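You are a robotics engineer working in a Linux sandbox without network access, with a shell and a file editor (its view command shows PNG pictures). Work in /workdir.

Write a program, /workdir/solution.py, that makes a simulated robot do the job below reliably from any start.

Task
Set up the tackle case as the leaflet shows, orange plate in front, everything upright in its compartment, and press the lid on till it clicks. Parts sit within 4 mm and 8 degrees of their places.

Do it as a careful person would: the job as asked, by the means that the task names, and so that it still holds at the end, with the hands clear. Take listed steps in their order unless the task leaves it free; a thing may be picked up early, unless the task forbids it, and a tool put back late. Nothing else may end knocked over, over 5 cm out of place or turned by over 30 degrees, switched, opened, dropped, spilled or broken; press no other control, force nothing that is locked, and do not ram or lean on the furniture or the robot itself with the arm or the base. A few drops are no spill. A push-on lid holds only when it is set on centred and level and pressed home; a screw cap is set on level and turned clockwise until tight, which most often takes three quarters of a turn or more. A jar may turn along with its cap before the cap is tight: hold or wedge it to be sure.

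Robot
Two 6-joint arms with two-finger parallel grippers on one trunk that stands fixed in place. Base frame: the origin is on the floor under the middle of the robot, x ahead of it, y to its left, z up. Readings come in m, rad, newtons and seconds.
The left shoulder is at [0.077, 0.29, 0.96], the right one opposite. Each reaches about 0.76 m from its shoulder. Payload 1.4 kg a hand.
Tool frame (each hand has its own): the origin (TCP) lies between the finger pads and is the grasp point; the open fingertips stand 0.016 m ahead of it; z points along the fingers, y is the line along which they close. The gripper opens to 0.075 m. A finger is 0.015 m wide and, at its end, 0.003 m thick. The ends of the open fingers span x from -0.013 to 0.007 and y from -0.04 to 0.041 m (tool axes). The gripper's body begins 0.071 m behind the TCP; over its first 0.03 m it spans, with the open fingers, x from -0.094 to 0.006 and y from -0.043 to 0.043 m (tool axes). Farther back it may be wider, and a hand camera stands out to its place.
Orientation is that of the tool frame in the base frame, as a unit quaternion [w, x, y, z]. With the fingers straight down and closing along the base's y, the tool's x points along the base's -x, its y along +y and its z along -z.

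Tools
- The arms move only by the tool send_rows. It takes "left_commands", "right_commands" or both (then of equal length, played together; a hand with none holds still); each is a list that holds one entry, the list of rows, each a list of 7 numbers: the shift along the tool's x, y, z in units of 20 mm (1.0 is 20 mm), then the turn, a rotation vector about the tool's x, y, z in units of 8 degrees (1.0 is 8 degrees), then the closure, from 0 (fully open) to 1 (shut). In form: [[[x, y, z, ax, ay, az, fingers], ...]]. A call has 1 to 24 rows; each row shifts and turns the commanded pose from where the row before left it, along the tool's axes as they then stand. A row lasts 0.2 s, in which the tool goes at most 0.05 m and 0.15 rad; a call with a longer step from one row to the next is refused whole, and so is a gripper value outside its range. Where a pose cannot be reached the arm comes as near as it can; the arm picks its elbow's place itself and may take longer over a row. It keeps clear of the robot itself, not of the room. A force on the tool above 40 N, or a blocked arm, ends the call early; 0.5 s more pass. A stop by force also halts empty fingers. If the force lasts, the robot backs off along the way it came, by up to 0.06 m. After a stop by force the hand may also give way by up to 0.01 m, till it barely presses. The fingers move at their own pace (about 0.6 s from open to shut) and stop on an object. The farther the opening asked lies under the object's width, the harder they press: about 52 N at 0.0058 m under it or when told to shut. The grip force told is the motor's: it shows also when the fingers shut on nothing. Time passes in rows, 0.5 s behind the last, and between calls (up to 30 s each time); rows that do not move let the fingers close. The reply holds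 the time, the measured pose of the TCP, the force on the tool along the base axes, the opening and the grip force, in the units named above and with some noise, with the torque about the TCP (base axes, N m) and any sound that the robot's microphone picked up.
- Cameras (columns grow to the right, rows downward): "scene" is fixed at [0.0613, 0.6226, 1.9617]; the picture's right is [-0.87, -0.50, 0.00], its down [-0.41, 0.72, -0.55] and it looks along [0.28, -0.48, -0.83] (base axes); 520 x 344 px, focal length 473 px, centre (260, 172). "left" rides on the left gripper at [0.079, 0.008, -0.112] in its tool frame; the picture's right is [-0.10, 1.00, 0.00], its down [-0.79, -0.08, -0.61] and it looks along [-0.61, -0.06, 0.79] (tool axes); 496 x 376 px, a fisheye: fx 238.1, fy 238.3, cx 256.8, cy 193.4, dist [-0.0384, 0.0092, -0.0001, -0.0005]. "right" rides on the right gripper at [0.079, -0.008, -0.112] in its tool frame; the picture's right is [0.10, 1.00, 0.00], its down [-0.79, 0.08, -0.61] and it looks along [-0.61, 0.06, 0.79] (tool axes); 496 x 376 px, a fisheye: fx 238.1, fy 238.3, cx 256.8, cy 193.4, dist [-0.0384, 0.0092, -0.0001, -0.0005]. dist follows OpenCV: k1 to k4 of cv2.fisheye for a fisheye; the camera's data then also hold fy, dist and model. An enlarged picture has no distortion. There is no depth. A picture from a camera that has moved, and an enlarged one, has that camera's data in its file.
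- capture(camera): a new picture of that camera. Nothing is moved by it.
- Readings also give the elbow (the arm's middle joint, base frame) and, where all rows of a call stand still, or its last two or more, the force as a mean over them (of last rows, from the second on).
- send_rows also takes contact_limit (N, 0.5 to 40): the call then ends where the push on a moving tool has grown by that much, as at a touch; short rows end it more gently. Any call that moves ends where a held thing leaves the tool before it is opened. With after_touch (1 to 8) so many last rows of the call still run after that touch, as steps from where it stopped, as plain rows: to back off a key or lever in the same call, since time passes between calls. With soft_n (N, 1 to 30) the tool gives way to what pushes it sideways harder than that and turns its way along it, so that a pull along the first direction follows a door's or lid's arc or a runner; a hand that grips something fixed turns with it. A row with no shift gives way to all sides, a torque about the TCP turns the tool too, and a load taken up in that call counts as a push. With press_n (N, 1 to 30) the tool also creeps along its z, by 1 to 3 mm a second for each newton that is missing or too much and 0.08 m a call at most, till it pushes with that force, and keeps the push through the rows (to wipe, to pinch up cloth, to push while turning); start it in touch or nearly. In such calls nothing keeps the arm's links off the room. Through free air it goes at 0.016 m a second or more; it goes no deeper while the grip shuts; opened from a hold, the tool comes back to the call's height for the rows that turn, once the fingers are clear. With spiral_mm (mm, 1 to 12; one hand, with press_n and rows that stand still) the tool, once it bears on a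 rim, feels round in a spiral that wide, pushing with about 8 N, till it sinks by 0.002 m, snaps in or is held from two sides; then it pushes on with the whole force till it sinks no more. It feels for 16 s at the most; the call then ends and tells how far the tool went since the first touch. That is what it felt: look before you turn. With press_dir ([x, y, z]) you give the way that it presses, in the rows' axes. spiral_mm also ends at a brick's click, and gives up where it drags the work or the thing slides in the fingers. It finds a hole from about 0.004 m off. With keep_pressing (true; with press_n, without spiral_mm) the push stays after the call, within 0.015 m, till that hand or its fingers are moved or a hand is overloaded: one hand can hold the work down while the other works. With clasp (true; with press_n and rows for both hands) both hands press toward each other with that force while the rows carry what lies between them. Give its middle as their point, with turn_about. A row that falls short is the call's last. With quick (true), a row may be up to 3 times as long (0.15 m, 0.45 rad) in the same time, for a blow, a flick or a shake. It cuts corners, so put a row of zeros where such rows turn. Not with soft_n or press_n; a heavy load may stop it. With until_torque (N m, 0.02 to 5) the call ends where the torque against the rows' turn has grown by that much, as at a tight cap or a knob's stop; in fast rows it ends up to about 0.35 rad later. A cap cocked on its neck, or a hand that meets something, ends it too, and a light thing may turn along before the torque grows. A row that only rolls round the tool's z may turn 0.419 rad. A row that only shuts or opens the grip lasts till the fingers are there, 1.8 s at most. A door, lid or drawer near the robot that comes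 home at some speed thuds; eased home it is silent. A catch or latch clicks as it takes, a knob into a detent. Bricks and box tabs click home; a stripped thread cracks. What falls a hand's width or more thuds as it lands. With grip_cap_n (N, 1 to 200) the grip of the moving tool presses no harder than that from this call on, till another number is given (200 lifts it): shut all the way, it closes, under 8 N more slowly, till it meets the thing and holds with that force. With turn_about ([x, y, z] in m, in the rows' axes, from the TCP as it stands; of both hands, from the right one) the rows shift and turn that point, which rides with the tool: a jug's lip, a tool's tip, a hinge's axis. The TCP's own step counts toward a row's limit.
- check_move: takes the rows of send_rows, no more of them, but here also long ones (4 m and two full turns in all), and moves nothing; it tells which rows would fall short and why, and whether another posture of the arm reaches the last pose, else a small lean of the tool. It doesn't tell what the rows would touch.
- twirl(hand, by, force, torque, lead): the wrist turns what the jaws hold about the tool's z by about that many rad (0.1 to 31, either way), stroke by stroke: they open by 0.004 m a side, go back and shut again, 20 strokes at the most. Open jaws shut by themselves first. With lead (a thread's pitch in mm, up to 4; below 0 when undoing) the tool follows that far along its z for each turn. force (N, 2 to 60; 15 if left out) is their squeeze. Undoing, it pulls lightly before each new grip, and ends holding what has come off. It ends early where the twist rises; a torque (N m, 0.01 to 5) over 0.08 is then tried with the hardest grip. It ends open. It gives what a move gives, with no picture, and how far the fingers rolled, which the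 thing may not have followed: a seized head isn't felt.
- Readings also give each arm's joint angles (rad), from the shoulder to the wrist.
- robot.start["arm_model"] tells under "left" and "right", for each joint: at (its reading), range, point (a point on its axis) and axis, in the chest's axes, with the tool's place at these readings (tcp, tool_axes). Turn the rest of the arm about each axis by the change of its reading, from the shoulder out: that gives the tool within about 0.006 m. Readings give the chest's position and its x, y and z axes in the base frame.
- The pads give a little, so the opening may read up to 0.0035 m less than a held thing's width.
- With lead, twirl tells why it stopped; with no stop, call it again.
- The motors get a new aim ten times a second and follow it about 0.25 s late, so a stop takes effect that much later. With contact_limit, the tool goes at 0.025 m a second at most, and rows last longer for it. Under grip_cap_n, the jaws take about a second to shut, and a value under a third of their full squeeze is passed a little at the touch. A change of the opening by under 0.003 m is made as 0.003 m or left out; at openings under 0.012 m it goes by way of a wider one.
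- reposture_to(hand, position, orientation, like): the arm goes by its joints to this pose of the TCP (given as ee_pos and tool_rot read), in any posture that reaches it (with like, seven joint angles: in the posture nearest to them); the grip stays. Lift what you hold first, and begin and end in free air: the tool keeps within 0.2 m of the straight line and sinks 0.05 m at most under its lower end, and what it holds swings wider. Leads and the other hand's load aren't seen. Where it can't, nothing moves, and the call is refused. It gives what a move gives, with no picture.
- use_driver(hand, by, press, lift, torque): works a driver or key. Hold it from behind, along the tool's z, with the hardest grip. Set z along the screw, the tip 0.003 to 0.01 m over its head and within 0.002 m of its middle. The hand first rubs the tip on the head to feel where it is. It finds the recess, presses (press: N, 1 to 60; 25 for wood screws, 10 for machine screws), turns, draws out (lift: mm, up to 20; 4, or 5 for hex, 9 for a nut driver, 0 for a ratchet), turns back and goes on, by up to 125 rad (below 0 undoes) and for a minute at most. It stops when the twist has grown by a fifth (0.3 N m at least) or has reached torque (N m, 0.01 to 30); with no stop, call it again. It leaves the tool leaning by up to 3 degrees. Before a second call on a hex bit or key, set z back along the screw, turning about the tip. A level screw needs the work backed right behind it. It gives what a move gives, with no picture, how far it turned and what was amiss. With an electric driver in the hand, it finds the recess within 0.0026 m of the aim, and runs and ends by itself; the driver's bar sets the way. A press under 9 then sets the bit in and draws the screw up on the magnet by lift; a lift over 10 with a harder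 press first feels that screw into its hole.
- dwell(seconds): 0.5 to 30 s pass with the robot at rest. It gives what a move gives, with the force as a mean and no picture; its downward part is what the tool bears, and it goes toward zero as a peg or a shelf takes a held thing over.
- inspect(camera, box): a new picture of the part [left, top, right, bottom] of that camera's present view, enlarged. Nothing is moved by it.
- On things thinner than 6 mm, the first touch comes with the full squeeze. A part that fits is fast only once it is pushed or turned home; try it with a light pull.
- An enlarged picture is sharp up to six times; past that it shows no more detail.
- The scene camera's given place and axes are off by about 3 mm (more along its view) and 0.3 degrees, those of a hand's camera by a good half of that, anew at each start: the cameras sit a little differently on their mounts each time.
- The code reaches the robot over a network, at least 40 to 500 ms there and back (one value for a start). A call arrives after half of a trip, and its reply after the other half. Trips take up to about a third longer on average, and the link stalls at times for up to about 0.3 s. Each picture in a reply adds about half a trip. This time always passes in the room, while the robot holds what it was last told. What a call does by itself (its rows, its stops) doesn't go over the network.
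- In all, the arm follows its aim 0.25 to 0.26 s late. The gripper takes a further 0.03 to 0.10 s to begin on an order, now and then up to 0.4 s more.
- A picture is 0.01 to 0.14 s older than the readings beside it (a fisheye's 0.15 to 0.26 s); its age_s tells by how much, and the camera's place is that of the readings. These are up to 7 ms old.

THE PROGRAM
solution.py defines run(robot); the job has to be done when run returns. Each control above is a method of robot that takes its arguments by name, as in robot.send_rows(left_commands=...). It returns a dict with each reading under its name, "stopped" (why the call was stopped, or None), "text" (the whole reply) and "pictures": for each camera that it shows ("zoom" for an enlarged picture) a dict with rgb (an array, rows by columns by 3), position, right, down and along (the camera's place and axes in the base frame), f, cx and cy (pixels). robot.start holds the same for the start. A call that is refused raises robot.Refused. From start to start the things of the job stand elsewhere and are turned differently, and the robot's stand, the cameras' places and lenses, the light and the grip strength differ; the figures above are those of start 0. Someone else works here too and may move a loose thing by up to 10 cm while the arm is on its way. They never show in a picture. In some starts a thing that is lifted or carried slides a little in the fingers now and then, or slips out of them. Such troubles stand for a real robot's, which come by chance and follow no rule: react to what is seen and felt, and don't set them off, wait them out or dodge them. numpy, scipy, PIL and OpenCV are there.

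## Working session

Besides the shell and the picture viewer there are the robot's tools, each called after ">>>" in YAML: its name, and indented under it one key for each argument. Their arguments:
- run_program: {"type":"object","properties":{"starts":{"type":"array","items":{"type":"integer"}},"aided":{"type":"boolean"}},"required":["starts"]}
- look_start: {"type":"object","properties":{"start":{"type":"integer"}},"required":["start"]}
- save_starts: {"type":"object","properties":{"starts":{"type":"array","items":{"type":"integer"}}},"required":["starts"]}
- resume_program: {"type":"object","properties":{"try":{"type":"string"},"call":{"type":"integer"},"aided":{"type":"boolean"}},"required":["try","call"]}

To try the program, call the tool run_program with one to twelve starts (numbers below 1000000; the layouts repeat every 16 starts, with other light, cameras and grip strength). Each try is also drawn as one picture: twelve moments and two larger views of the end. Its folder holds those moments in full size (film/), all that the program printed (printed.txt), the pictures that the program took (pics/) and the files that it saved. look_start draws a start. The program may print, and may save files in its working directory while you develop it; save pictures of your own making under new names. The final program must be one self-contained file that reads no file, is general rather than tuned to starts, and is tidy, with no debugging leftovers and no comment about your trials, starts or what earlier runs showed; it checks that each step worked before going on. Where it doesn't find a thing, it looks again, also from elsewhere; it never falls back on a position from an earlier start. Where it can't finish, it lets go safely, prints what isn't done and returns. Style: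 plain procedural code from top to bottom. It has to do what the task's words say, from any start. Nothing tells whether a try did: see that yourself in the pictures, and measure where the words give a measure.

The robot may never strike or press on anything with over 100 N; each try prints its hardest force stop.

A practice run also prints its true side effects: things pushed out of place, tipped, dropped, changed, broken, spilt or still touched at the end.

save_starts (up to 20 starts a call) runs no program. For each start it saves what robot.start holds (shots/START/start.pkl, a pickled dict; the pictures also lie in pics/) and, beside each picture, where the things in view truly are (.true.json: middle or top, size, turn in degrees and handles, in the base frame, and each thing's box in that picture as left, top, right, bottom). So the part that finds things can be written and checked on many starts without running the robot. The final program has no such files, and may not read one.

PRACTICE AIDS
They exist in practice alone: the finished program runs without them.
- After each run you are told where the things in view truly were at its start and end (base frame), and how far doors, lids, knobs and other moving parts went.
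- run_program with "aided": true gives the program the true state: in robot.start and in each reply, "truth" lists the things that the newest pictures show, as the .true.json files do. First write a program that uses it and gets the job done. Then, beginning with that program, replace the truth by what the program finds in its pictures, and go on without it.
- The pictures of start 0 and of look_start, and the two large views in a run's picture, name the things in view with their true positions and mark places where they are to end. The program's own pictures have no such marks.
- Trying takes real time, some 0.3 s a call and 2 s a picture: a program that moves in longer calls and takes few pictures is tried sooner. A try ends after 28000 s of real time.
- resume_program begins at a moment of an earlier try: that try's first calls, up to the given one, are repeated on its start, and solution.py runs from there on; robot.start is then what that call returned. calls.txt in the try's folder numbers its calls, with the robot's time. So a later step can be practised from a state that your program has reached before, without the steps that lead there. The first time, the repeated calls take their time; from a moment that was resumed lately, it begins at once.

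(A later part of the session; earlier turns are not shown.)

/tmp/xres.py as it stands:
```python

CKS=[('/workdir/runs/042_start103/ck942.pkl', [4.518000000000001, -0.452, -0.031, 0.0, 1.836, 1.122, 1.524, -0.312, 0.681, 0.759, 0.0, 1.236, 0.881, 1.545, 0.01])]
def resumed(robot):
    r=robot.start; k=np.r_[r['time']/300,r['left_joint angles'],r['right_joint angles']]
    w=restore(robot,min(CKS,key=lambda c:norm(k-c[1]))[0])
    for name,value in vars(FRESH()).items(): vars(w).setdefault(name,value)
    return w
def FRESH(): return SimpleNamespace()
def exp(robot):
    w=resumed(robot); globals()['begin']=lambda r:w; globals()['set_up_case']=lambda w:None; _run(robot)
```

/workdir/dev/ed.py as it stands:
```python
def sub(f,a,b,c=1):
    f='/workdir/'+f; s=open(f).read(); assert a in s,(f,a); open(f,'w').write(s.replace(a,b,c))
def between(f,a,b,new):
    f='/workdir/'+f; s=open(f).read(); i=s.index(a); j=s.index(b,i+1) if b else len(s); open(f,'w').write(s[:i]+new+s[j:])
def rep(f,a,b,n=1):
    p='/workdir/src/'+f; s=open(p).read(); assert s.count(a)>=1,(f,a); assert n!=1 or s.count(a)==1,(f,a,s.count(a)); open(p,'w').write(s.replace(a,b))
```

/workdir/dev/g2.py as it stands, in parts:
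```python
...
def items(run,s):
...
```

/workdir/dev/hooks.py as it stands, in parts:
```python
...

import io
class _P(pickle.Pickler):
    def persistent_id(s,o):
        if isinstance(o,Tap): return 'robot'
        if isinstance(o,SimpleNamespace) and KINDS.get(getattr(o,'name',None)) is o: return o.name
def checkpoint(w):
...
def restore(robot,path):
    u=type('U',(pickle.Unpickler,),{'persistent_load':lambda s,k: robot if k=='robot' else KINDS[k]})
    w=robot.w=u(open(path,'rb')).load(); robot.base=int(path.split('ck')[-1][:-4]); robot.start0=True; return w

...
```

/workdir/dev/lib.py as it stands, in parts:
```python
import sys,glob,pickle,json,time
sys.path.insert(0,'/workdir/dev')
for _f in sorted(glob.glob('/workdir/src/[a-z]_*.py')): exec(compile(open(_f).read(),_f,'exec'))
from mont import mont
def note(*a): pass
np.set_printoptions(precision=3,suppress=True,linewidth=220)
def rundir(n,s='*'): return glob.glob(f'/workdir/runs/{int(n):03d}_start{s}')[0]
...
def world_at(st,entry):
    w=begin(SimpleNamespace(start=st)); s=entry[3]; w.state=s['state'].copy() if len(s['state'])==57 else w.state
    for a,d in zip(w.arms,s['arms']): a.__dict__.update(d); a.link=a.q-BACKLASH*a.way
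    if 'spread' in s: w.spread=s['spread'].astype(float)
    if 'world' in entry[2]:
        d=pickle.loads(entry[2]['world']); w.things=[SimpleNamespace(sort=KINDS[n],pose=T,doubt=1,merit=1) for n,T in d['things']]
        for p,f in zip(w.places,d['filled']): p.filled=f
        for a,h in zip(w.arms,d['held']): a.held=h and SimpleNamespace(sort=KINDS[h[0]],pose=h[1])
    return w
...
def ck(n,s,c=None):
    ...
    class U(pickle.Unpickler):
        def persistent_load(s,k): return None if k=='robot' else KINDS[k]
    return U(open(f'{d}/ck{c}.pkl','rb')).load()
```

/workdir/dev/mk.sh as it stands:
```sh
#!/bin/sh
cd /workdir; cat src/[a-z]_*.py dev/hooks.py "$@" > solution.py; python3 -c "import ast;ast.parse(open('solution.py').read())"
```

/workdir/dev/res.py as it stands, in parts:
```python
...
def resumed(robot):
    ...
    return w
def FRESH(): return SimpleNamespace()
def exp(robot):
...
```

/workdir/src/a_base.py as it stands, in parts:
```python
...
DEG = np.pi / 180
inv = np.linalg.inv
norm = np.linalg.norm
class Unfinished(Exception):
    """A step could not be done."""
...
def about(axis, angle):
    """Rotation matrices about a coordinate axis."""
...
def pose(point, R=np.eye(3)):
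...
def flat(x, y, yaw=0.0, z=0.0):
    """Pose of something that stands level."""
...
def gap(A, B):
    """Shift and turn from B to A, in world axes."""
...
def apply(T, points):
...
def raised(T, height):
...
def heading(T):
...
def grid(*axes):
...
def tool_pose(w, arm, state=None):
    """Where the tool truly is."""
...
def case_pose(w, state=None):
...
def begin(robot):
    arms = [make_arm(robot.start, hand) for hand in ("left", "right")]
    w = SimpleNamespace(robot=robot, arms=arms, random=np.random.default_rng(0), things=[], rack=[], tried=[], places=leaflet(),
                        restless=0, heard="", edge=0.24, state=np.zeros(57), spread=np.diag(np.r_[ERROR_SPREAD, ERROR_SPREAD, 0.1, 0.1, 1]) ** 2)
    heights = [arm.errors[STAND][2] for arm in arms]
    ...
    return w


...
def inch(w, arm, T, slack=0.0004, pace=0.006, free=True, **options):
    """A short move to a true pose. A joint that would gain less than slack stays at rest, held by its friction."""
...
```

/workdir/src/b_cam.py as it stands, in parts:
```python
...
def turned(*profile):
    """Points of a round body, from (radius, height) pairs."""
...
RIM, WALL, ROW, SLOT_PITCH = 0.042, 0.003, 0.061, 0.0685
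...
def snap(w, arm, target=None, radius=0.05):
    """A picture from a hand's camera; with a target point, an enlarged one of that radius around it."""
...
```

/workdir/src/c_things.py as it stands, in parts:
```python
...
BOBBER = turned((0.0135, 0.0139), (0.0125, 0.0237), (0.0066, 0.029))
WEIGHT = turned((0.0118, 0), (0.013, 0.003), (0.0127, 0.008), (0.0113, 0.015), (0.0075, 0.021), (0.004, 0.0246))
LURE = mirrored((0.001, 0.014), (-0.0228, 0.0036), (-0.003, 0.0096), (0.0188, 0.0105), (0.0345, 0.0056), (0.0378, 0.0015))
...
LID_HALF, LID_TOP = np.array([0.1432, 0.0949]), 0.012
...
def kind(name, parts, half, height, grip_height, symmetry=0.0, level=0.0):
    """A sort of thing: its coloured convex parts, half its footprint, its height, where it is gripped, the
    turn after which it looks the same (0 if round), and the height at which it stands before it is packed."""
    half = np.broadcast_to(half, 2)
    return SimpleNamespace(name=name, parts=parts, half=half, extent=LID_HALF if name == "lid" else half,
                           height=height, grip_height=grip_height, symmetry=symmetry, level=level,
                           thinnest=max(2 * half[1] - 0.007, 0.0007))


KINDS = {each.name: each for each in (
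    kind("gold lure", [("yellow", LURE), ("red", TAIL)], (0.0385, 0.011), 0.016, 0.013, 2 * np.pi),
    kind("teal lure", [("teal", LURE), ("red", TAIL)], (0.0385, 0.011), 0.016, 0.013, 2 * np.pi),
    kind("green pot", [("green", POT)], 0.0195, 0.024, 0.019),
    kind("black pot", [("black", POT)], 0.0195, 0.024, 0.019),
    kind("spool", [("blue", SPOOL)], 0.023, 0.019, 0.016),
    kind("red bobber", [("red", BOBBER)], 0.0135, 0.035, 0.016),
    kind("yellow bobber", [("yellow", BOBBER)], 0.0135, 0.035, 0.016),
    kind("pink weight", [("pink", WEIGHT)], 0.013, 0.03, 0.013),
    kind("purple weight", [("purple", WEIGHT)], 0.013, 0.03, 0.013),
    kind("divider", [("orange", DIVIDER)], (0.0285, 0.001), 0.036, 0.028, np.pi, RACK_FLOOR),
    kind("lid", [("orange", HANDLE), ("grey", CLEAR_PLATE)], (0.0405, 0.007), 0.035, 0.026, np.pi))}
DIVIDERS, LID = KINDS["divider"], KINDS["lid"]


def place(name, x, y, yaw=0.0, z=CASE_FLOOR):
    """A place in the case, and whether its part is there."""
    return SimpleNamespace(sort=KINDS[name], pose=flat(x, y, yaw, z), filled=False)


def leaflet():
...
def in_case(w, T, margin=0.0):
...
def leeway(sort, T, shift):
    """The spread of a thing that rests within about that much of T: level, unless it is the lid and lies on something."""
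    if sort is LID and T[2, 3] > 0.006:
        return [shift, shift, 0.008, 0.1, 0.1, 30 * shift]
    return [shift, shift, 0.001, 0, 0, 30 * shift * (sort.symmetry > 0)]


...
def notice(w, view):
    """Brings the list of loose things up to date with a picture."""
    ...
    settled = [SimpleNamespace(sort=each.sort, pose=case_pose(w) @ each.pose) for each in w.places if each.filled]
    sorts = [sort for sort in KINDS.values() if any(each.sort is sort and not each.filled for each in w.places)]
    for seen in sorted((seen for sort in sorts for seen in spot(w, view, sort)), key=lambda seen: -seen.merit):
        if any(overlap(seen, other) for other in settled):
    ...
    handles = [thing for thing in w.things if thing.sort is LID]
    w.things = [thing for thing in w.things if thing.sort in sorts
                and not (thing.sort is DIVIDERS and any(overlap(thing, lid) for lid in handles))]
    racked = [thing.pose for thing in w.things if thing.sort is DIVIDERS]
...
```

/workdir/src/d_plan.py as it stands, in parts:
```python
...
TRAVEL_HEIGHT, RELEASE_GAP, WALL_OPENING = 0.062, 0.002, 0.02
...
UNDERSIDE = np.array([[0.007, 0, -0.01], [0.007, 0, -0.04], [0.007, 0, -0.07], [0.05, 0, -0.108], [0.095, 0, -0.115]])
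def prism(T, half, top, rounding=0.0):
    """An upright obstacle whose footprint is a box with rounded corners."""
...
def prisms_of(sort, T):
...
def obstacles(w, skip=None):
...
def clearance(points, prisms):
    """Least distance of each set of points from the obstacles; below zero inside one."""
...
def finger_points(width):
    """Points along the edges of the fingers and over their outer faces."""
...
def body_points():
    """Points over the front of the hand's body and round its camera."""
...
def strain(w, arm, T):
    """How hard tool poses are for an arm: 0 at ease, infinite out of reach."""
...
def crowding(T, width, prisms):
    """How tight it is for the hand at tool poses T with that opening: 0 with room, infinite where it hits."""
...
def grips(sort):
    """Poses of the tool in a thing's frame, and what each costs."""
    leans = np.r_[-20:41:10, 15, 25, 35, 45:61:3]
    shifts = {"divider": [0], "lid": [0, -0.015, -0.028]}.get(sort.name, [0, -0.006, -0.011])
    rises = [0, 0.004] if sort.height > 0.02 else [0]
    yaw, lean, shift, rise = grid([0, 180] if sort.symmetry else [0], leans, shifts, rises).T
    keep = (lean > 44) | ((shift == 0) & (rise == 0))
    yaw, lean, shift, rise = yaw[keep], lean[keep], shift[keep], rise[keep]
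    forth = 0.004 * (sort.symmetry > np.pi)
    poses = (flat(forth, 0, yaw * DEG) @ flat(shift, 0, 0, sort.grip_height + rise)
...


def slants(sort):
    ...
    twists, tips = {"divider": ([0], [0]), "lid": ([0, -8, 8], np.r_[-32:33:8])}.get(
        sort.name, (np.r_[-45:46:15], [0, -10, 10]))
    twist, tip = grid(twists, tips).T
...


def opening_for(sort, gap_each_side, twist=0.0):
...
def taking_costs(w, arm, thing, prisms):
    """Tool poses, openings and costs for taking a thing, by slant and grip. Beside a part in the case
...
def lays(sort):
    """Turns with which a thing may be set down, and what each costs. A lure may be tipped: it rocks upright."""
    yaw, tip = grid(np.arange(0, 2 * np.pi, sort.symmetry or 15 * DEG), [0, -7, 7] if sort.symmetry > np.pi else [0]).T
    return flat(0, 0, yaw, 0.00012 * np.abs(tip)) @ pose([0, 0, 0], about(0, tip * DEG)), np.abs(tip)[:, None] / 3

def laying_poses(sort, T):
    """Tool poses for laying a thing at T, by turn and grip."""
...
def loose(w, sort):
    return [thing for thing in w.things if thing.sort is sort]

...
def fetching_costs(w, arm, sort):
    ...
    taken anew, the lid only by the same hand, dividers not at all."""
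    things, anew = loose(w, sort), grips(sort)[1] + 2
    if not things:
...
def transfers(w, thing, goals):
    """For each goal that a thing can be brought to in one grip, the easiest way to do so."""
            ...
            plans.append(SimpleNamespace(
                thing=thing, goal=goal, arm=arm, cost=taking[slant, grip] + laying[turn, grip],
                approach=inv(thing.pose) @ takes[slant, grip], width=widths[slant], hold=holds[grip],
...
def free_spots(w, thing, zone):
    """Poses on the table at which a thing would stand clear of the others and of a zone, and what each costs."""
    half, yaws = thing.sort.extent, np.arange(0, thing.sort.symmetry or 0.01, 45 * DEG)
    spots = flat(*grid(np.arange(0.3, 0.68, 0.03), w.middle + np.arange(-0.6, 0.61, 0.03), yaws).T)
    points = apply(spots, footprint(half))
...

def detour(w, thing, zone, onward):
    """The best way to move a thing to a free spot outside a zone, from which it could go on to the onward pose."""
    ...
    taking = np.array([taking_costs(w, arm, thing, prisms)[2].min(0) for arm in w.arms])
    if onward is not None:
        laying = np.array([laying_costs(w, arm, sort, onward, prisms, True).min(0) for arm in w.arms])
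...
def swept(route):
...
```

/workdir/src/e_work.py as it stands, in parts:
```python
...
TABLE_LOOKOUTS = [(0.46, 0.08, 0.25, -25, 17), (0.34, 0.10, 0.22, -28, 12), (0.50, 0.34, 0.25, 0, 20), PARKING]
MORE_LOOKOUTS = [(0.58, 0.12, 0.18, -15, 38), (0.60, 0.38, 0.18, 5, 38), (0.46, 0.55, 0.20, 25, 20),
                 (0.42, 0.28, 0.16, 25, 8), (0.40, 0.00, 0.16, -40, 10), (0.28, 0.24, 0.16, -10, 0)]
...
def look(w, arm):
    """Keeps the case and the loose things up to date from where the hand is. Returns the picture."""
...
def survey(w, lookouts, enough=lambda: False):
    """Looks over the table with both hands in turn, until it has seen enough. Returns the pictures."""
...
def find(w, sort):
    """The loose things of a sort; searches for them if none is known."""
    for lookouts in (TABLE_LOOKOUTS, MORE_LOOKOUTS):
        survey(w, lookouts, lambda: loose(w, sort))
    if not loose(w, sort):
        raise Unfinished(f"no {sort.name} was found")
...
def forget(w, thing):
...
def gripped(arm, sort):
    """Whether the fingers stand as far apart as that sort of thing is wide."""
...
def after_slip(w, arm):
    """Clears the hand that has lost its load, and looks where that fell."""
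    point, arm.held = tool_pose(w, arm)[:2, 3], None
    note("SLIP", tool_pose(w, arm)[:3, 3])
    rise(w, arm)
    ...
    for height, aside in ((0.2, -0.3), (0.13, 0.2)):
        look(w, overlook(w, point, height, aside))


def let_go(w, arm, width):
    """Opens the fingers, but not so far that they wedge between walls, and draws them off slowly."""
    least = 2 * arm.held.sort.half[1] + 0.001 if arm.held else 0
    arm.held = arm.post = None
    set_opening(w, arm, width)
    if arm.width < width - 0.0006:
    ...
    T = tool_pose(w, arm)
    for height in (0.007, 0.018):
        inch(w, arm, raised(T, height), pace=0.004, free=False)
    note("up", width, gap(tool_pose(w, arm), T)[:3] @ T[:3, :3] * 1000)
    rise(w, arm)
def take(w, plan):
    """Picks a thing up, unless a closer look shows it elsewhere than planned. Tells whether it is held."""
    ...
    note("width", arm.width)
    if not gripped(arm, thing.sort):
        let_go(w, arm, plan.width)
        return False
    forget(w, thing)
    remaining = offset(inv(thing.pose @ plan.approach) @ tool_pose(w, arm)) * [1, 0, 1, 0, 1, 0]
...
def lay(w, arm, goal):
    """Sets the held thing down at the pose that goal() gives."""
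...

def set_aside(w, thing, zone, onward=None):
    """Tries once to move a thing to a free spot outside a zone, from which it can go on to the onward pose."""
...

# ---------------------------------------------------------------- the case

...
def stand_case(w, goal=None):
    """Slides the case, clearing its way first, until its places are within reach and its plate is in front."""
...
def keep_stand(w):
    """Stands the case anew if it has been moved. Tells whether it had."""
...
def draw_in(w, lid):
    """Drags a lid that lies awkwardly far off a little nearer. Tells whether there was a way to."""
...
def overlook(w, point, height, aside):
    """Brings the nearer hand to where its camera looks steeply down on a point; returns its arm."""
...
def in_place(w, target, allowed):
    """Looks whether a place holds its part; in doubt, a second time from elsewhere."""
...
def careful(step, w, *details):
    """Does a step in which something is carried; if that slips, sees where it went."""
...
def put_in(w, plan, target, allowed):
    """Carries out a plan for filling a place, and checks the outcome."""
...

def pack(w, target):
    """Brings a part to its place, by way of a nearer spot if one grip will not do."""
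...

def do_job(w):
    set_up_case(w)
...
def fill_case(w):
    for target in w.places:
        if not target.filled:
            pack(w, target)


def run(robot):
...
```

View /workdir/v/a.png

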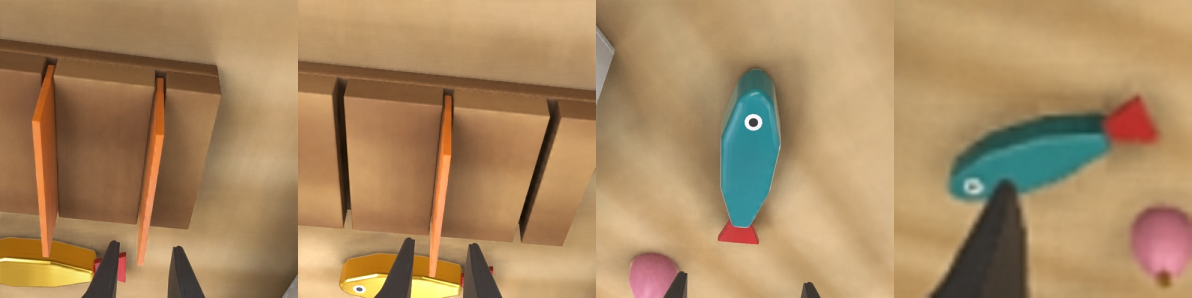

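```bash
cd /workdir
cat > /tmp/e7.py <<'EOF'
import sys; sys.path.insert(0,'/workdir/dev')
from ed import *
rep('c_things.py','''WEIGHT = turned(''','''BOBBER_FOOT, BOBBER_STEM = turned((0.009, 0), (0.0125, 0.0045), (0.0135, 0.0139)), turned((0.0018, 0.035))
WEIGHT = turned(''')
rep('c_things.py','''    half = np.broadcast_to(half, 2)
    return SimpleNamespace(name=name, parts=parts, half=half, extent=LID_HALF if name == "lid" else half,
                           height=height, grip_height=grip_height, symmetry=symmetry, level=level,
                           thinnest=max(2 * half[1] - 0.007, 0.0007))
''','''    half = np.broadcast_to(half, 2)
    sort = SimpleNamespace(name=name, parts=parts, half=half, extent=LID_HALF if name == "lid" else half,
                           height=height, grip_height=grip_height, symmetry=symmetry, level=level,
                           thinnest=max(2 * half[1] - 0.007, 0.0007), rightings=[])
    sort.upright = sort
    return sort


def fallen(name, axis, tilt, pivot, tilts, unseen=np.zeros((0, 3))):
    """A sort of thing as it lies after a fall, tilted about an axis by some degrees. It is gripped at the pivot,
    a point of the upright thing. Its rightings are the poses, at lesser tilts, in which it may be let go."""
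    whole = KINDS[name]
    body = np.vstack([unseen, *[shape for _, shape in whole.parts]]) - pivot

    def resting(tilt):
        R = about(axis, tilt * DEG)
        return pose([0, 0, -(body @ R[2]).min()], R)

    points = apply(resting(tilt), body)
    parts = [(colour, apply(resting(tilt), shape - pivot)) for colour, shape in whole.parts]
    sort = kind(f"{name} at {tilt}", parts, np.abs(points[:, :2]).max(0), points[:, 2].max(),
                resting(tilt)[2, 3], 0 if tilt == 180 else 2 * np.pi)
    sort.upright, sort.rightings = whole, [resting(each) @ inv(resting(tilt)) for each in tilts]
    return sort
''')
rep('c_things.py','''DIVIDERS, LID = KINDS["divider"], KINDS["lid"]
''','''DIVIDERS, LID = KINDS["divider"], KINDS["lid"]
FALLEN = [fallen(name, 0, 90, [0.004, 0.005, 0.0075], (30, 37)) for name in ("gold lure", "teal lure")]
FALLEN += [fallen(name, 1, 90, [0, 0, 0.015], (0, 12, 24)) for name in ("green pot", "black pot")]
FALLEN += [fallen(name, 1, 105, [0, 0, 0.009], (0, 15, 30)) for name in ("pink weight", "purple weight")]
FALLEN += [fallen(name, 1, tilt, [0, 0, 0.0139], tilts, np.vstack([BOBBER_FOOT, BOBBER_STEM]))
           for name in ("red bobber", "yellow bobber") for tilt, tilts in ((90, (0, 8, 16)), (135, (90,)))]
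UPSIDE_DOWN = {name: fallen(name, 1, 180, [0, 0, 0.011], (90, 100)) for name in ("green pot", "black pot")}
''')
rep('c_things.py','''    sorts = [sort for sort in KINDS.values() if any(each.sort is sort and not each.filled for each in w.places)]
''','''    waiting = {each.sort.name for each in w.places if not each.filled}
    sorts = [sort for sort in [*KINDS.values(), *FALLEN * w.upset] if sort.upright.name in waiting]
''')
rep('c_things.py','''if thing.sort in sorts
''','''if thing.sort.upright.name in waiting
''')
rep('c_things.py','''    """The spread of a thing that rests within about that much of T: level, unless it is the lid and lies on something."""
    if sort is LID and T[2, 3] > 0.006:
''','''    """The spread of a thing within about that much of T: level, unless something holds it up."""
    if T[2, 3] > sort.level + 0.008:
''')
rep('a_base.py','restless=0, heard=""','restless=0, upset=False, heard=""')
# grips
rep('d_plan.py','''    leans = np.r_[-20:41:10, 15, 25, 35, 45:61:3]
    shifts = {"divider": [0], "lid": [0, -0.015, -0.028]}.get(sort.name, [0, -0.006, -0.011])
''','''    leans = np.r_[-42:61:4] if sort.rightings else np.r_[-20:41:10, 15, 25, 35, 45:61:3]
    shifts = {"divider": [0], "lid": [0, -0.015, -0.028]}.get(sort.name, [0] if sort.rightings else [0, -0.006, -0.011])
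''')
rep('d_plan.py','''    yaw, lean, shift, rise = grid([0, 180] if sort.symmetry else [0], leans''','''    yaw, lean, shift, rise = grid([0, 180] if sort.symmetry or sort.rightings else [0], leans''')
rep('d_plan.py','forth = 0.004 * (sort.symmetry > np.pi)','forth = 0.004 * sort.name.endswith("lure")')
rep('d_plan.py','''sort.name, (np.r_[-45:46:15], [0, -10, 10]))''','''sort.name, ([0, -12, 12], [0]) if sort.rightings else (np.r_[-45:46:15], [0, -10, 10]))''')
rep('d_plan.py','''    yaw, tip = grid(np.arange(0, 2 * np.pi, sort.symmetry or 15 * DEG), [0, -7, 7] if sort.symmetry > np.pi else [0]).T
''','''    yaws = [0] if sort.rightings else np.arange(0, 2 * np.pi, sort.symmetry or 15 * DEG)
    yaw, tip = grid(yaws, [0, -7, 7] if sort.name.endswith("lure") else [0]).T
''')
rep('d_plan.py','return [thing for thing in w.things if thing.sort is sort]','return [thing for thing in w.things if thing.sort.upright is sort]')
rep('d_plan.py','things, anew = loose(w, sort), grips(sort)[1] + 2','things, anew = [thing for thing in w.things if thing.sort is sort], grips(sort)[1] + 2')
rep('d_plan.py','np.arange(0, thing.sort.symmetry or 0.01, 45 * DEG)\n','np.arange(0, 2 * np.pi if thing.sort.rightings else thing.sort.symmetry or 0.01, 45 * DEG)\n')
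between('src/d_plan.py','def detour(','    if onward is not None:','''def reaching_costs(w, sort, spots, turn):
    """What it costs to lay a thing on spots of the table, turned so: by arm, spot and grip."""
    poses = laying_poses(sort, (spots @ turn)[:, None, None])
    reach = np.array([strain(w, arm, raised(poses, 0.06)) for arm in w.arms])
    some = reach.min(0) < np.inf
    reach[:, some] += np.where(clearance(apply(poses[some], UNDERSIDE), swept([case_pose(w)])) > 0.003, 0, np.inf)
    reach += crowding(laying_poses(sort, turn), opening_for(sort, RELEASE_GAP), []) + lays(sort)[1]
    return reach.min(2) + grips(sort)[1]


def detour(w, thing, zone, onward, turn=np.eye(4)):
    """The best way to lay a thing, turned so, on a free spot outside a zone, from which it could go on to the
    onward pose; or None."""
    sort, prisms, (spots, costs) = thing.sort, obstacles(w, thing), free_spots(w, thing, zone)
    if not len(spots):
        return None
    reach, spots = reaching_costs(w, sort, spots, turn), spots @ turn
    taking = np.array([taking_costs(w, arm, thing, prisms)[2].min(0) for arm in w.arms])
''')
rep('e_work.py','''    point, arm.held = tool_pose(w, arm)[:2, 3], None
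''','''    point, sort, arm.held, w.upset = tool_pose(w, arm)[:2, 3], arm.held.sort.upright, None, True
''')
rep('e_work.py','''        look(w, overlook(w, point, height, aside))
''','''        look(w, overlook(w, point, height, aside))
    for thing in loose(w, sort):
        if thing.doubt and sort not in (DIVIDERS, LID):
            look_closer(w, thing)
''')
rep('e_work.py','''    least = 2 * arm.held.sort.half[1] + 0.001 if arm.held else 0
''','''    least = 2 * arm.held.sort.half[1] + 0.001 if arm.held else 0
    off = -tool_pose(w, arm)[:3, 2] if arm.held and arm.held.sort.rightings else np.array([0, 0, 0.7])
''')
rep('e_work.py','''    for height in (0.007, 0.018):
        inch(w, arm, raised(T, height), pace=0.004, free=False)
''','''    for length in (0.01, 0.026):
        inch(w, arm, pose(length * off) @ T, pace=0.004, free=False)
''')
rep('e_work.py','''    if not gripped(arm, thing.sort):
        let_go(w, arm, plan.width)
        return False
''','''    if w.upset and thing.sort.upright.name in UPSIDE_DOWN and not thing.sort.symmetry:
        thing.sort = UPSIDE_DOWN[thing.sort.upright.name] if arm.width < 0.037 else thing.sort.upright
    if thing.sort is not plan.sort or not gripped(arm, thing.sort):
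        let_go(w, arm, plan.width)
        return False
''')
rep('d_plan.py','thing=thing, goal=goal, arm=arm, cost=','thing=thing, sort=thing.sort, goal=goal, arm=arm, cost=')
between('src/e_work.py','def set_aside(','# ---------------------------------------------------------------- the case','''def relay(w, plan):
    """Carries out a plan for moving a thing on the table, and looks at the outcome."""
    if take(w, plan):
        lay(w, plan.arm, lambda: plan.goal @ plan.turn)
        w.tried.append((plan.sort, plan.thing.pose))
        look(w, plan.arm)


def set_aside(w, thing, zone, onward=None):
    """Tries once to move a thing to a free spot outside a zone, from which it can go on to the onward pose."""
    plan = detour(w, thing, zone, onward)
    note("aside", thing.sort.name, thing.pose[:2, 3], plan and (plan.arm.hand, plan.goal[:2, 3].round(3), round(plan.cost, 1)))
    if thing.sort is LID and (plan is None or plan.cost > 9) and draw_in(w, thing):
        return
    if plan is not None:
        return relay(w, plan)
    if onward is not None:
        clear_access(w, thing)
    look_closer(w, thing)


def clear_access(w, thing):
    """Moves what bars an easy grip on a thing: a small part, or else the case."""
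    poses, widths, costs = min((taking_costs(w, arm, thing, []) for arm in w.arms), key=lambda each: each[2].min())
    slant, grip = np.unravel_index(np.argmin(costs + w.restless * w.random.random(costs.shape)), costs.shape)
    hand = apply(poses[slant, grip], np.vstack([finger_points(widths[slant]), body_points()]))
    for part in w.things:
        if part is not thing and part.sort not in (DIVIDERS, LID) and clearance(hand, prisms_of(part.sort, part.pose)) < 0.007:
            return set_aside(w, part, [prism(pose(point), (0.01, 0.01), RIM) for point in hand[hand[:, 2] < RIM][::12]])
    if not in_case(w, thing.pose) and clearance(hand, swept([case_pose(w)])) < 0.007:
        stand_case(w)


def set_upright(w, thing):
    """Turns a fallen thing a step towards upright, or else lays it where that can be done."""
    for turn in thing.sort.rightings:
        plan = detour(w, thing, [], None, turn)
        note("right", thing.sort.name, thing.pose[:2, 3], round(heading(thing.pose) / DEG), plan and (plan.arm.hand, plan.goal[:2, 3].round(3), round(plan.cost, 1), round(np.arccos(-plan.hold[2, 2]) / DEG)))
        if plan is not None and plan.cost < 12 + w.restless:
            relay(w, plan)
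            for each in loose(w, thing.sort.upright):
                look_closer(w, each)
            return
    spots, costs = free_spots(w, thing, [])
    costs += reaching_costs(w, thing.sort, spots, turn).min((0, 2))
    set_aside(w, thing, [], spots[costs.argmin()] @ turn)


def look_closer(w, thing):
    """Finds out anew what a thing is and how it lies, from an enlarged picture."""
    arm = overlook(w, thing.pose[:2, 3], 0.11, w.random.uniform(-0.3, 0.3))
    forget(w, thing)
    notice(w, snap(w, arm, thing.pose[:3, 3], thing.sort.half[0] + 0.03))
    look(w, arm)
    note("closer", [(each.sort.name, round(each.merit, 2)) for each in loose(w, thing.sort.upright)])


''')
between('src/e_work.py','def pack(w, target):','def do_job','''def advance(w, target, attempt):
    """Takes one step towards filling a place: clears it, rights the part, brings it nearer, or puts it in."""
    goal, allowed = case_pose(w) @ target.pose, min(0.0027 + 0.0002 * attempt, 0.0035)
    strays = [thing for thing in w.things if thing.sort.upright is not target.sort and in_case(w, thing.pose)]
    if w.upset and strays:
        return set_aside(w, strays[0], [])
    things = find(w, target.sort)
    things = ([thing for thing in things if in_case(w, thing.pose)]
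              or [thing for thing in things if thing.sort is target.sort] or things)
    if things[0].sort.rightings:
        return set_upright(w, things[0])
    limit = 5 + attempt if target.sort is LID else 16
    plans = [plan for thing in things if thing.sort is target.sort for plan in transfers(w, thing, [goal])]
    plan = min((plan for plan in plans if plan.cost < limit), key=lambda plan: plan.cost, default=None)
    note("pack", target.sort.name, plan and (plan.arm.hand, plan.thing.pose[:2, 3].round(3), round(plan.cost, 1), round(np.arccos(-plan.hold[2, 2]) / DEG)))
    if plan is not None:
        return put_in(w, plan, target, allowed)
    if in_case(w, things[0].pose) and target.sort not in (DIVIDERS, LID):
        target.filled = in_place(w, target, 0.0035)
    if not target.filled:
        set_aside(w, things[0], [], goal)


def pack(w, target):
    """Fills a place, in as many steps as it takes."""
    if target.sort is not DIVIDERS:
        for arm in w.arms:
            arm.post = None
    for attempt in range(20):
        keep_stand(w)
        w.restless = 0.4 * attempt
        careful(advance, w, target, attempt)
        if target.filled:
            w.things = [thing for thing in w.things if norm(gap(thing.pose, case_pose(w) @ target.pose)[:2]) > 0.015]
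            checkpoint(w)
            return
    raise Unfinished(f"the {target.sort.name} could not be put in its place")


''')
rep('e_work.py','''    for target in w.places:
        if not target.filled:
            pack(w, target)
''','''    for review in (False, True, True):
        for target in w.places[:-1]:
            if review and w.upset and target.sort is not DIVIDERS:
                target.filled = False
                target.filled = in_place(w, target, 0.0037)
            if not target.filled:
                pack(w, target)
    pack(w, w.places[-1])
''')
rep('e_work.py','''    for lookouts in (TABLE_LOOKOUTS, MORE_LOOKOUTS):
        survey(w, lookouts, lambda: loose(w, sort))
''','''    for lookouts in (TABLE_LOOKOUTS, TABLE_LOOKOUTS + MORE_LOOKOUTS):
        survey(w, lookouts, lambda: loose(w, sort))
        w.upset |= not loose(w, sort)
''')
rep('../dev/hooks.py',"if isinstance(o,SimpleNamespace) and KINDS.get(getattr(o,'name',None)) is o: return o.name","if isinstance(o,SimpleNamespace) and ALL.get(getattr(o,'name',None)) is o: return o.name")
rep('../dev/hooks.py',"else KINDS[k]})","else ALL[k]})")
rep('../dev/hooks.py',"import io\n","import io\nALL={s.name:s for s in [*KINDS.values(),*FALLEN,*UPSIDE_DOWN.values()]}\n")
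s=open('/workdir/dev/lib.py').read().replace('KINDS[n]','ALL[n]').replace('KINDS[h[0]]','ALL[h[0]]').replace('KINDS[k]','ALL[k]').replace('def note(*a): pass','def note(*a): pass\nALL={s.name:s for s in [*KINDS.values(),*FALLEN,*UPSIDE_DOWN.values()]}'); open('/workdir/dev/lib.py','w').write(s)
s=open('/workdir/dev/res.py').read().replace('return SimpleNamespace()','return SimpleNamespace(upset=False)'); open('/workdir/dev/res.py','w').write(s)
EOF
python3 /tmp/e7.py; python3 - <<'EOF'
import sys; sys.path.insert(0,'dev')
from lib import *
for s in FALLEN[::2]+[FALLEN[-1],UPSIDE_DOWN['green pot']]:
    G=grips(s)[0]; sg=lambda T:np.round(np.arctan2(-T[:,2,0],-T[:,2,2])/DEG*1)
    ok0=crowding(G,.05,[])<np.inf
    print(s.name,s.half,round(s.height,4),round(s.grip_height,4),[int(((crowding(t@G,opening_for(s,.002),[])<np.inf)&ok0).sum()) for t in s.rightings])
EOF
```

```text
gold lure at 90 [0.042 0.007] 0.021 0.0155 [0, 4]
green pot at 90 [0.015 0.019] 0.039 0.0195 [6, 15, 21]
pink weight at 105 [0.016 0.013] 0.0266 0.0125 [0, 3, 12]
red bobber at 90 [0.021 0.013] 0.027 0.0135 [5, 11, 15]
yellow bobber at 90 [0.021 0.013] 0.027 0.0135 [5, 11, 15]
yellow bobber at 135 [0.016 0.013] 0.0324 0.0162 [29]
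green pot at 180 [0.019 0.019] 0.024 0.013 [5, 12]
```

```bash
cd /workdir; cat > /tmp/e8.py <<'EOF'
import sys; sys.path.insert(0,'/workdir/dev')
from ed import *
between('src/e_work.py','def fill_case(w):','def run(robot)','''def fill_case(w):
    """Packs the parts in the leaflet's order. If anything has fallen, all are checked again before the lid goes on."""
    *parts, lid = w.places
    for review in (True, True, False):
        for target in parts:
            if not target.filled:
                pack(w, target)
        for target in parts:
            if review and w.upset and target.sort is not DIVIDERS:
                target.filled = False
                target.filled = in_place(w, target, 0.0037)
        if all(target.filled for target in parts):
            return pack(w, lid)


''')
EOF
python3 /tmp/e8.py; cat > dev/x_topple.py <<'EOF'
def truth_of(robot,name): return [t for t in robot.truth if all(k in t['name'] for k in name.split())]
def topple(w,thing,turn,becomes):
    for n in range(3):
        plan=detour(w,thing,[],None,turn)
        if plan is None:
            if n==0: set_aside(w,thing,[]); thing=(loose(w,thing.sort.upright) or [thing])[0]; continue
            note('no topple plan',thing.sort.name); return
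        if take(w,plan):
            lay(w,plan.arm,lambda:plan.goal@plan.turn); T=plan.goal
            arm=overlook(w,T[:2,3],.11,0); snap(w,arm); snap(w,arm,T[:3,3],.05)
            t=truth_of(w.robot,thing.sort.upright.name); note('TOPPLED',becomes,T[:2,3],t and (t[0]['centre'],t[0]['tilt'],t[0]['yaw']))
            new=SimpleNamespace(sort=ALL[becomes],pose=T@(ALL[becomes].rightings[0] if not thing.sort.rightings and 'lure' not in becomes else inv(turn)),doubt=1,merit=1)
            w.things.append(new); return new
def exp(robot):
    w=resumed(robot)
    for a in w.arms: a.post=None
    def one(n): return loose(w,KINDS[n])[0]
    for n in('gold lure','teal lure'): topple(w,one(n),pose([0,0,.0125],about(0,62*DEG)),n+' at 90')
    for n,a in(('green pot',90),('black pot',90),('red bobber',90),('yellow bobber',90),('pink weight',105),('purple weight',105)):
        s=ALL[f'{n} at {a}']; turn=inv(s.rightings[0])
        t=topple(w,one(n),pose([0,0,.004])@pose([0,0,s.grip_height],about(1,(78-a)*DEG))@pose([0,0,-s.grip_height])@turn,s.name)
        if t and n in('green pot','red bobber'):
            look_closer(w,t) if False else None
            t.pose=flat(*t.pose[:2,3],heading(t.pose)); b=70 if 'pot' in n else 45
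            topple(w,t,pose([0,0,s.grip_height+.004],about(1,b*DEG))@pose([0,0,-s.grip_height]),n+(' at 180' if 'pot' in n else ' at 135'))
    for t in w.things:
        if t.sort.rightings: t.pose=flat(*t.pose[:2,3],heading(t.pose)); t.doubt=9; t.merit=0
    w.upset=True; checkpoint(w)
EOF
grep CK runs/042_start97/notes.txt | sed -n 7p; c=$(grep CK runs/042_start97/notes.txt | sed -n 7p | cut -d' ' -f1); python3 dev/res.py 42:97:$c +dev/x_topple.py
```

```text
419 CK 419
```

>>> resume_program:
  try: "042_start97"
  call: 419
  aided: true

```text
start 97: the program ran to its end; ended at 1412 s after 274 calls; force stops 0; side effects: none; picture: runs/044_start97/film.png
truly, at the start (base frame, m): tackle case middle [0.56, 0.048, 0.761], turned -99.0 degrees; divider middle [0.351, -0.227, 0.766], turned -81.0 degrees; divider middle [0.357, -0.262, 0.766], turned -81.0 degrees; divider middle [0.362, -0.298, 0.766], turned -81.0 degrees; divider middle [0.368, -0.333, 0.766], turned -81.0 degrees; divider middle [0.374, -0.369, 0.766], turned -81.0 degrees; divider middle [0.38, -0.404, 0.766], turned -81.0 degrees; gold jigging lure middle [0.557, 0.316, 0.748], turned -128.0 degrees; teal jigging lure middle [0.362, 0.104, 0.748], turned 16.0 degrees; green bait pot middle [0.365, -0.073, 0.752], turned 54.0 degrees; blue line spool middle [0.581, 0.429, 0.749], turned -115.0 degrees; blue line spool middle [0.343, 0.032, 0.749], turned -170.0 degrees; black bait pot middle [0.656, 0.272, 0.752], turned -35.0 degrees; red bobber middle [0.387, 0.167, 0.757], turned -113.0 degrees; yellow bobber middle [0.337, 0.284, 0.757], turned -26.0 degrees; pink depth weight middle [0.413, 0.027, 0.755], turned 9.0 degrees
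truly, at the end (base frame, m): tackle case middle [0.455, 0.03, 0.761], turned -89.0 degrees; divider middle [0.394, 0.098, 0.762], turned -89.0 degrees; divider middle [0.395, 0.029, 0.762], turned -89.0 degrees; divider middle [0.396, -0.039, 0.762], turned -89.0 degrees; divider middle [0.458, -0.038, 0.762], turned -89.0 degrees; divider middle [0.517, 0.031, 0.762], turned -89.0 degrees; divider middle [0.455, 0.098, 0.762], turned -89.0 degrees; gold jigging lure middle [0.441, 0.589, 0.748], turned -83.0 degrees; teal jigging lure middle [0.384, -0.577, 0.748], turned -92.0 degrees; green bait pot middle [0.349, -0.518, 0.752], turned -32.0 degrees; blue line spool middle [0.581, 0.429, 0.749], turned -115.0 degrees; blue line spool middle [0.41, 0.467, 0.749], turned -110.0 degrees; black bait pot middle [0.352, 0.409, 0.759], turned -82.0 degrees; red bobber middle [0.38, -0.164, 0.754], turned -91.0 degrees; yellow bobber middle [0.357, 0.28, 0.754], turned 86.0 degrees; pink depth weight middle [0.369, 0.354, 0.749], turned 86.0 degrees
```

```bash
cd /workdir; grep -E "TOPPLED|no topple|STOP|CK|SLIP" runs/044_start97/notes.txt | cut -c1-130; python3 dev/sh2.py 44 0.5 5 $(grep TOPPLED runs/044_start97/notes.txt | awk '{printf "97:%sr ",$1}')
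```

```text
30 TOPPLED gold lure at 90 [0.42  0.585] ([0.441, 0.589, 0.748], 0, -83.0)
59 TOPPLED teal lure at 90 [ 0.39  -0.525] ([0.41, -0.519, 0.748], 0, -87.0)
86 TOPPLED green pot at 90 [ 0.315 -0.495] ([0.35, -0.502, 0.759], 84, 86.0)
119 TOPPLED green pot at 180 [ 0.343 -0.512] ([0.349, -0.518, 0.752], 180, -32.0)
147 TOPPLED black pot at 90 [0.315 0.405] ([0.352, 0.409, 0.759], 86, -82.0)
177 TOPPLED red bobber at 90 [ 0.346 -0.165] ([0.38, -0.164, 0.754], 84, -91.0)
218 TOPPLED yellow bobber at 90 [0.316 0.285] ([0.357, 0.28, 0.754], 84, 86.0)
246 TOPPLED pink weight at 105 [0.321 0.345] ([0.369, 0.354, 0.749], 116, 86.0)
274 TOPPLED purple weight at 105 [0.321 0.225] []
274 CK 693
```

View /workdir/v/a.png

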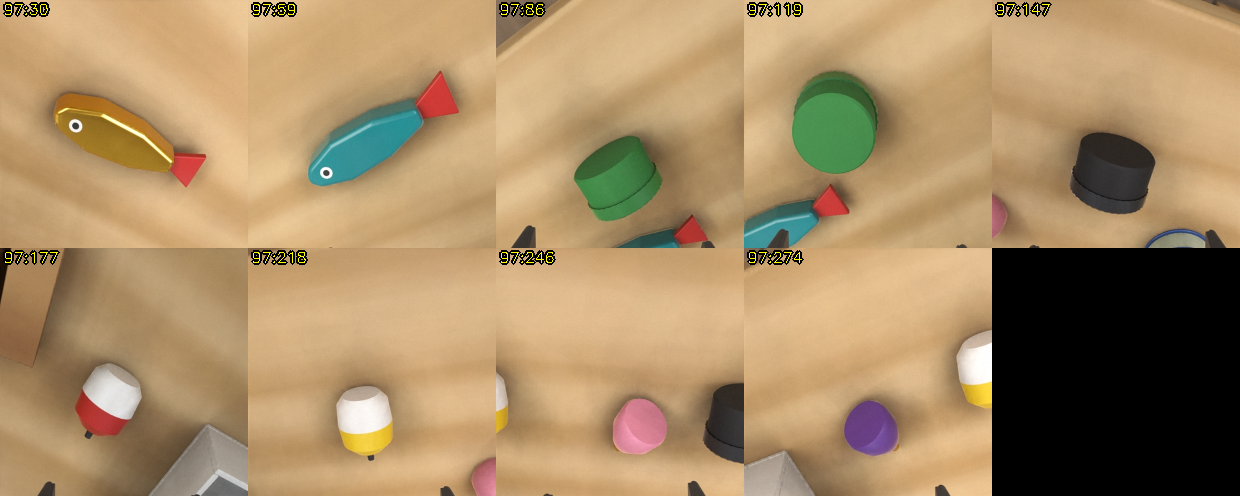

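```bash
cd /workdir; cat > /tmp/e9.py <<'EOF'
import sys; sys.path.insert(0,'/workdir/dev')
from ed import *
rep('c_things.py','fallen(name, 1, 90, [0, 0, 0.015], (0, 12, 24))','fallen(name, 1, 85, [0, 0, 0.015], (0, 12, 24))')
rep('c_things.py','fallen(name, 1, 105, [0, 0, 0.009], (0, 15, 30))','fallen(name, 1, 116, [0, 0, 0.009], (20, 28, 36))')
rep('c_things.py','((90, (0, 8, 16)), (135, (90,)))','((84, (0, 8, 16)), (135, (84,)))')
rep('c_things.py','[0, 0, 0.011], (90, 100))','[0, 0, 0.011], (85, 97))')
al="ALL.update({k.replace('85','90').replace('84','90').replace('116','105'):v for k,v in list(ALL.items())})\n"
for f in('hooks','lib'):
    s=open(f'/workdir/dev/{f}.py').read().replace("*UPSIDE_DOWN.values()]}\n","*UPSIDE_DOWN.values()]}\n"+al); open(f'/workdir/dev/{f}.py','w').write(s)
EOF
python3 /tmp/e9.py; cat > dev/x_forget.py <<'EOF'
_resumed=resumed
def resumed(robot):
    w=_resumed(robot); w.things=[t for t in w.things if not t.sort.rightings]; return w
EOF
python3 dev/res.py 44:97:693 +dev/x_forget.py; tail -2 runs/044_start97/calls.txt | cut -c1-80
```

```text
692 1410.6 s capture
693 1411.4 s inspect
```

>>> resume_program:
  try: "044_start97"
  call: 693
  aided: true

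```text
start 97: the program ran to its end; ended at 2723 s after 596 calls; force stops 0; side effects: none; picture: runs/045_start97/film.png
truly, at the start (base frame, m): tackle case middle [0.56, 0.048, 0.761], turned -99.0 degrees; divider middle [0.351, -0.227, 0.766], turned -81.0 degrees; divider middle [0.357, -0.262, 0.766], turned -81.0 degrees; divider middle [0.362, -0.298, 0.766], turned -81.0 degrees; divider middle [0.368, -0.333, 0.766], turned -81.0 degrees; divider middle [0.374, -0.369, 0.766], turned -81.0 degrees; divider middle [0.38, -0.404, 0.766], turned -81.0 degrees; gold jigging lure middle [0.557, 0.316, 0.748], turned -128.0 degrees; teal jigging lure middle [0.362, 0.104, 0.748], turned 16.0 degrees; green bait pot middle [0.365, -0.073, 0.752], turned 54.0 degrees; blue line spool middle [0.581, 0.429, 0.749], turned -115.0 degrees; blue line spool middle [0.343, 0.032, 0.749], turned -170.0 degrees; black bait pot middle [0.656, 0.272, 0.752], turned -35.0 degrees; red bobber middle [0.387, 0.167, 0.757], turned -113.0 degrees; yellow bobber middle [0.337, 0.284, 0.757], turned -26.0 degrees; pink depth weight middle [0.413, 0.027, 0.755], turned 9.0 degrees
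truly, at the end (base frame, m): tackle case middle [0.454, 0.03, 0.761], turned -89.0 degrees; divider middle [0.393, 0.098, 0.762], turned -89.0 degrees; divider middle [0.395, 0.029, 0.762], turned -89.0 degrees; divider middle [0.396, -0.039, 0.762], turned -89.0 degrees; divider middle [0.457, -0.038, 0.762], turned -89.0 degrees; divider middle [0.517, 0.031, 0.762], turned -89.0 degrees; divider middle [0.455, 0.099, 0.762], turned -89.0 degrees; gold jigging lure middle [0.514, 0.1, 0.752], turned -89.0 degrees; teal jigging lure middle [0.515, -0.039, 0.752], turned -89.0 degrees; green bait pot middle [0.452, 0.133, 0.756], turned 58.0 degrees; blue line spool middle [0.454, 0.063, 0.753], turned -130.0 degrees; blue line spool middle [0.456, -0.001, 0.753], turned -139.0 degrees; black bait pot middle [0.457, -0.073, 0.756], turned -41.0 degrees; red bobber middle [0.38, -0.164, 0.754], turned -91.0 degrees; yellow bobber middle [0.357, 0.28, 0.754], turned 86.0 degrees; purple depth weight middle [0.369, 0.222, 0.749], turned -132.0 degrees
Stopped: the red bobber could not be put in its place. Not in place: red bobber, yellow bobber, pink weight, purple weight, lid
```

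```bash
cd /workdir; grep -E "^[0-9]+ (right|closer|pack|aside|STOP|CK|SLIP|width)" runs/045_start97/notes.txt | sed 's/np.float64//g; s/array//g' | cut -c1-110 | head -90
```

```text
0 CK 693
8 pack gold lure ('left', ([0.421, 0.587]), (2.8), 0)
19 width 0.0209
46 CK 739
62 pack teal lure ('right', ([ 0.365, -0.581]), (5.3), 15)
73 width 0.0202
107 CK 800
107 pack green pot ('right', ([ 0.33 , -0.522]), (3.5), 30)
119 width 0.0351
123 right green pot at 180 [ 0.33  -0.523] 0 ('right', ([ 0.399, -0.516]), (5.3), 54)
135 width 0.0377
142 closer [('green pot', (1.0))]
142 pack green pot ('right', ([ 0.329, -0.521]), (3.6), 30)
153 width 0.0372
185 CK 878
185 pack spool ('left', ([0.562, 0.427]), (2.2), 20)
196 width 0.0444
214 CK 907
214 pack spool ('left', ([0.391, 0.465]), (2.2), 20)
225 width 0.0445
251 CK 944
251 right black pot at 85 [0.336 0.407] 1 None
251 right black pot at 85 [0.336 0.407] 1 None
251 right black pot at 85 [0.336 0.407] 1 None
251 aside black pot at 85 [0.336 0.407] None
251 aside pink weight at 116 [0.344 0.356] ('left', ([0.39 , 0.525]), (0.9))
264 width 0.0248
281 closer [('black pot at 85', (1.0))]
281 right black pot at 85 [0.335 0.406] 1 ('left', ([0.404, 0.391]), (3.9), 30)
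292 width 0.0381
310 closer [('black pot', (1.0))]
310 pack black pot ('left', ([0.389, 0.406]), (1.3), 20)
321 width 0.0379
342 CK 1035
342 right red bobber at 84 [ 0.357 -0.167] -8 ('right', ([ 0.42 , -0.181]), (4.2), 30)
349 closer []
357 right red bobber at 84 [ 0.359 -0.166] -26 ('right', ([ 0.42 , -0.181]), (5.2), 30)
364 closer []
372 right red bobber at 84 [ 0.359 -0.165] -26 ('right', ([ 0.42 , -0.181]), (5.1), 30)
379 closer []
389 right red bobber at 84 [ 0.357 -0.167] -8 ('right', ([ 0.433, -0.525]), (4.3), 30)
397 closer []
405 right red bobber at 84 [ 0.359 -0.166] -17 ('right', ([ 0.433, -0.555]), (3.9), 30)
412 closer [('red bobber at 84', (0.48))]
412 right red bobber at 84 [ 0.357 -0.166] -17 ('right', ([ 0.403, -0.555]), (4.4), 30)
419 closer []
427 right red bobber at 84 [ 0.359 -0.166] -26 ('right', ([ 0.42 , -0.181]), (5.3), 30)
434 closer [('red bobber at 84', (0.5))]
434 right red bobber at 84 [ 0.357 -0.166] -16 ('right', ([ 0.399, -0.515]), (4.1), 30)
441 closer [('red bobber at 84', (0.48))]
441 right red bobber at 84 [ 0.357 -0.166] -16 ('right', ([ 0.42 , -0.151]), (5.2), 30)
448 closer []
456 right red bobber at 84 [ 0.359 -0.166] -26 ('right', ([ 0.399, -0.515]), (5.2), 30)
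463 closer []
471 right red bobber at 84 [ 0.359 -0.166] -18 ('right', ([ 0.399, -0.515]), (5.1), 30)
478 closer [('red bobber at 84', (0.49))]
478 right red bobber at 84 [ 0.357 -0.167] -16 ('right', ([ 0.433, -0.555]), (4.3), 30)
485 closer []
495 right red bobber at 84 [ 0.357 -0.167] -8 ('right', ([ 0.42 , -0.181]), (4.6), 30)
503 closer []
513 right red bobber at 84 [ 0.357 -0.166] -9 ('right', ([ 0.433, -0.525]), (4.3), 30)
521 closer [('red bobber at 84', (0.49))]
521 right red bobber at 84 [ 0.357 -0.167] -15 ('right', ([ 0.433, -0.555]), (6.4), 30)
528 closer []
536 right red bobber at 84 [ 0.359 -0.166] -17 ('right', ([ 0.403, -0.555]), (4.3), 30)
543 closer []
551 right red bobber at 84 [ 0.359 -0.166] -18 ('right', ([ 0.399, -0.515]), (4.8), 30)
558 closer [('red bobber at 84', (0.45))]
558 right red bobber at 84 [ 0.357 -0.166] -16 ('right', ([ 0.403, -0.555]), (5.1), 30)
565 closer []
573 right red bobber at 84 [ 0.359 -0.165] -26 ('right', ([ 0.42 , -0.181]), (5.0), 30)
580 closer []
588 right red bobber at 84 [ 0.359 -0.165] -26 ('right', ([ 0.399, -0.515]), (6.7), 30)
595 closer []
```

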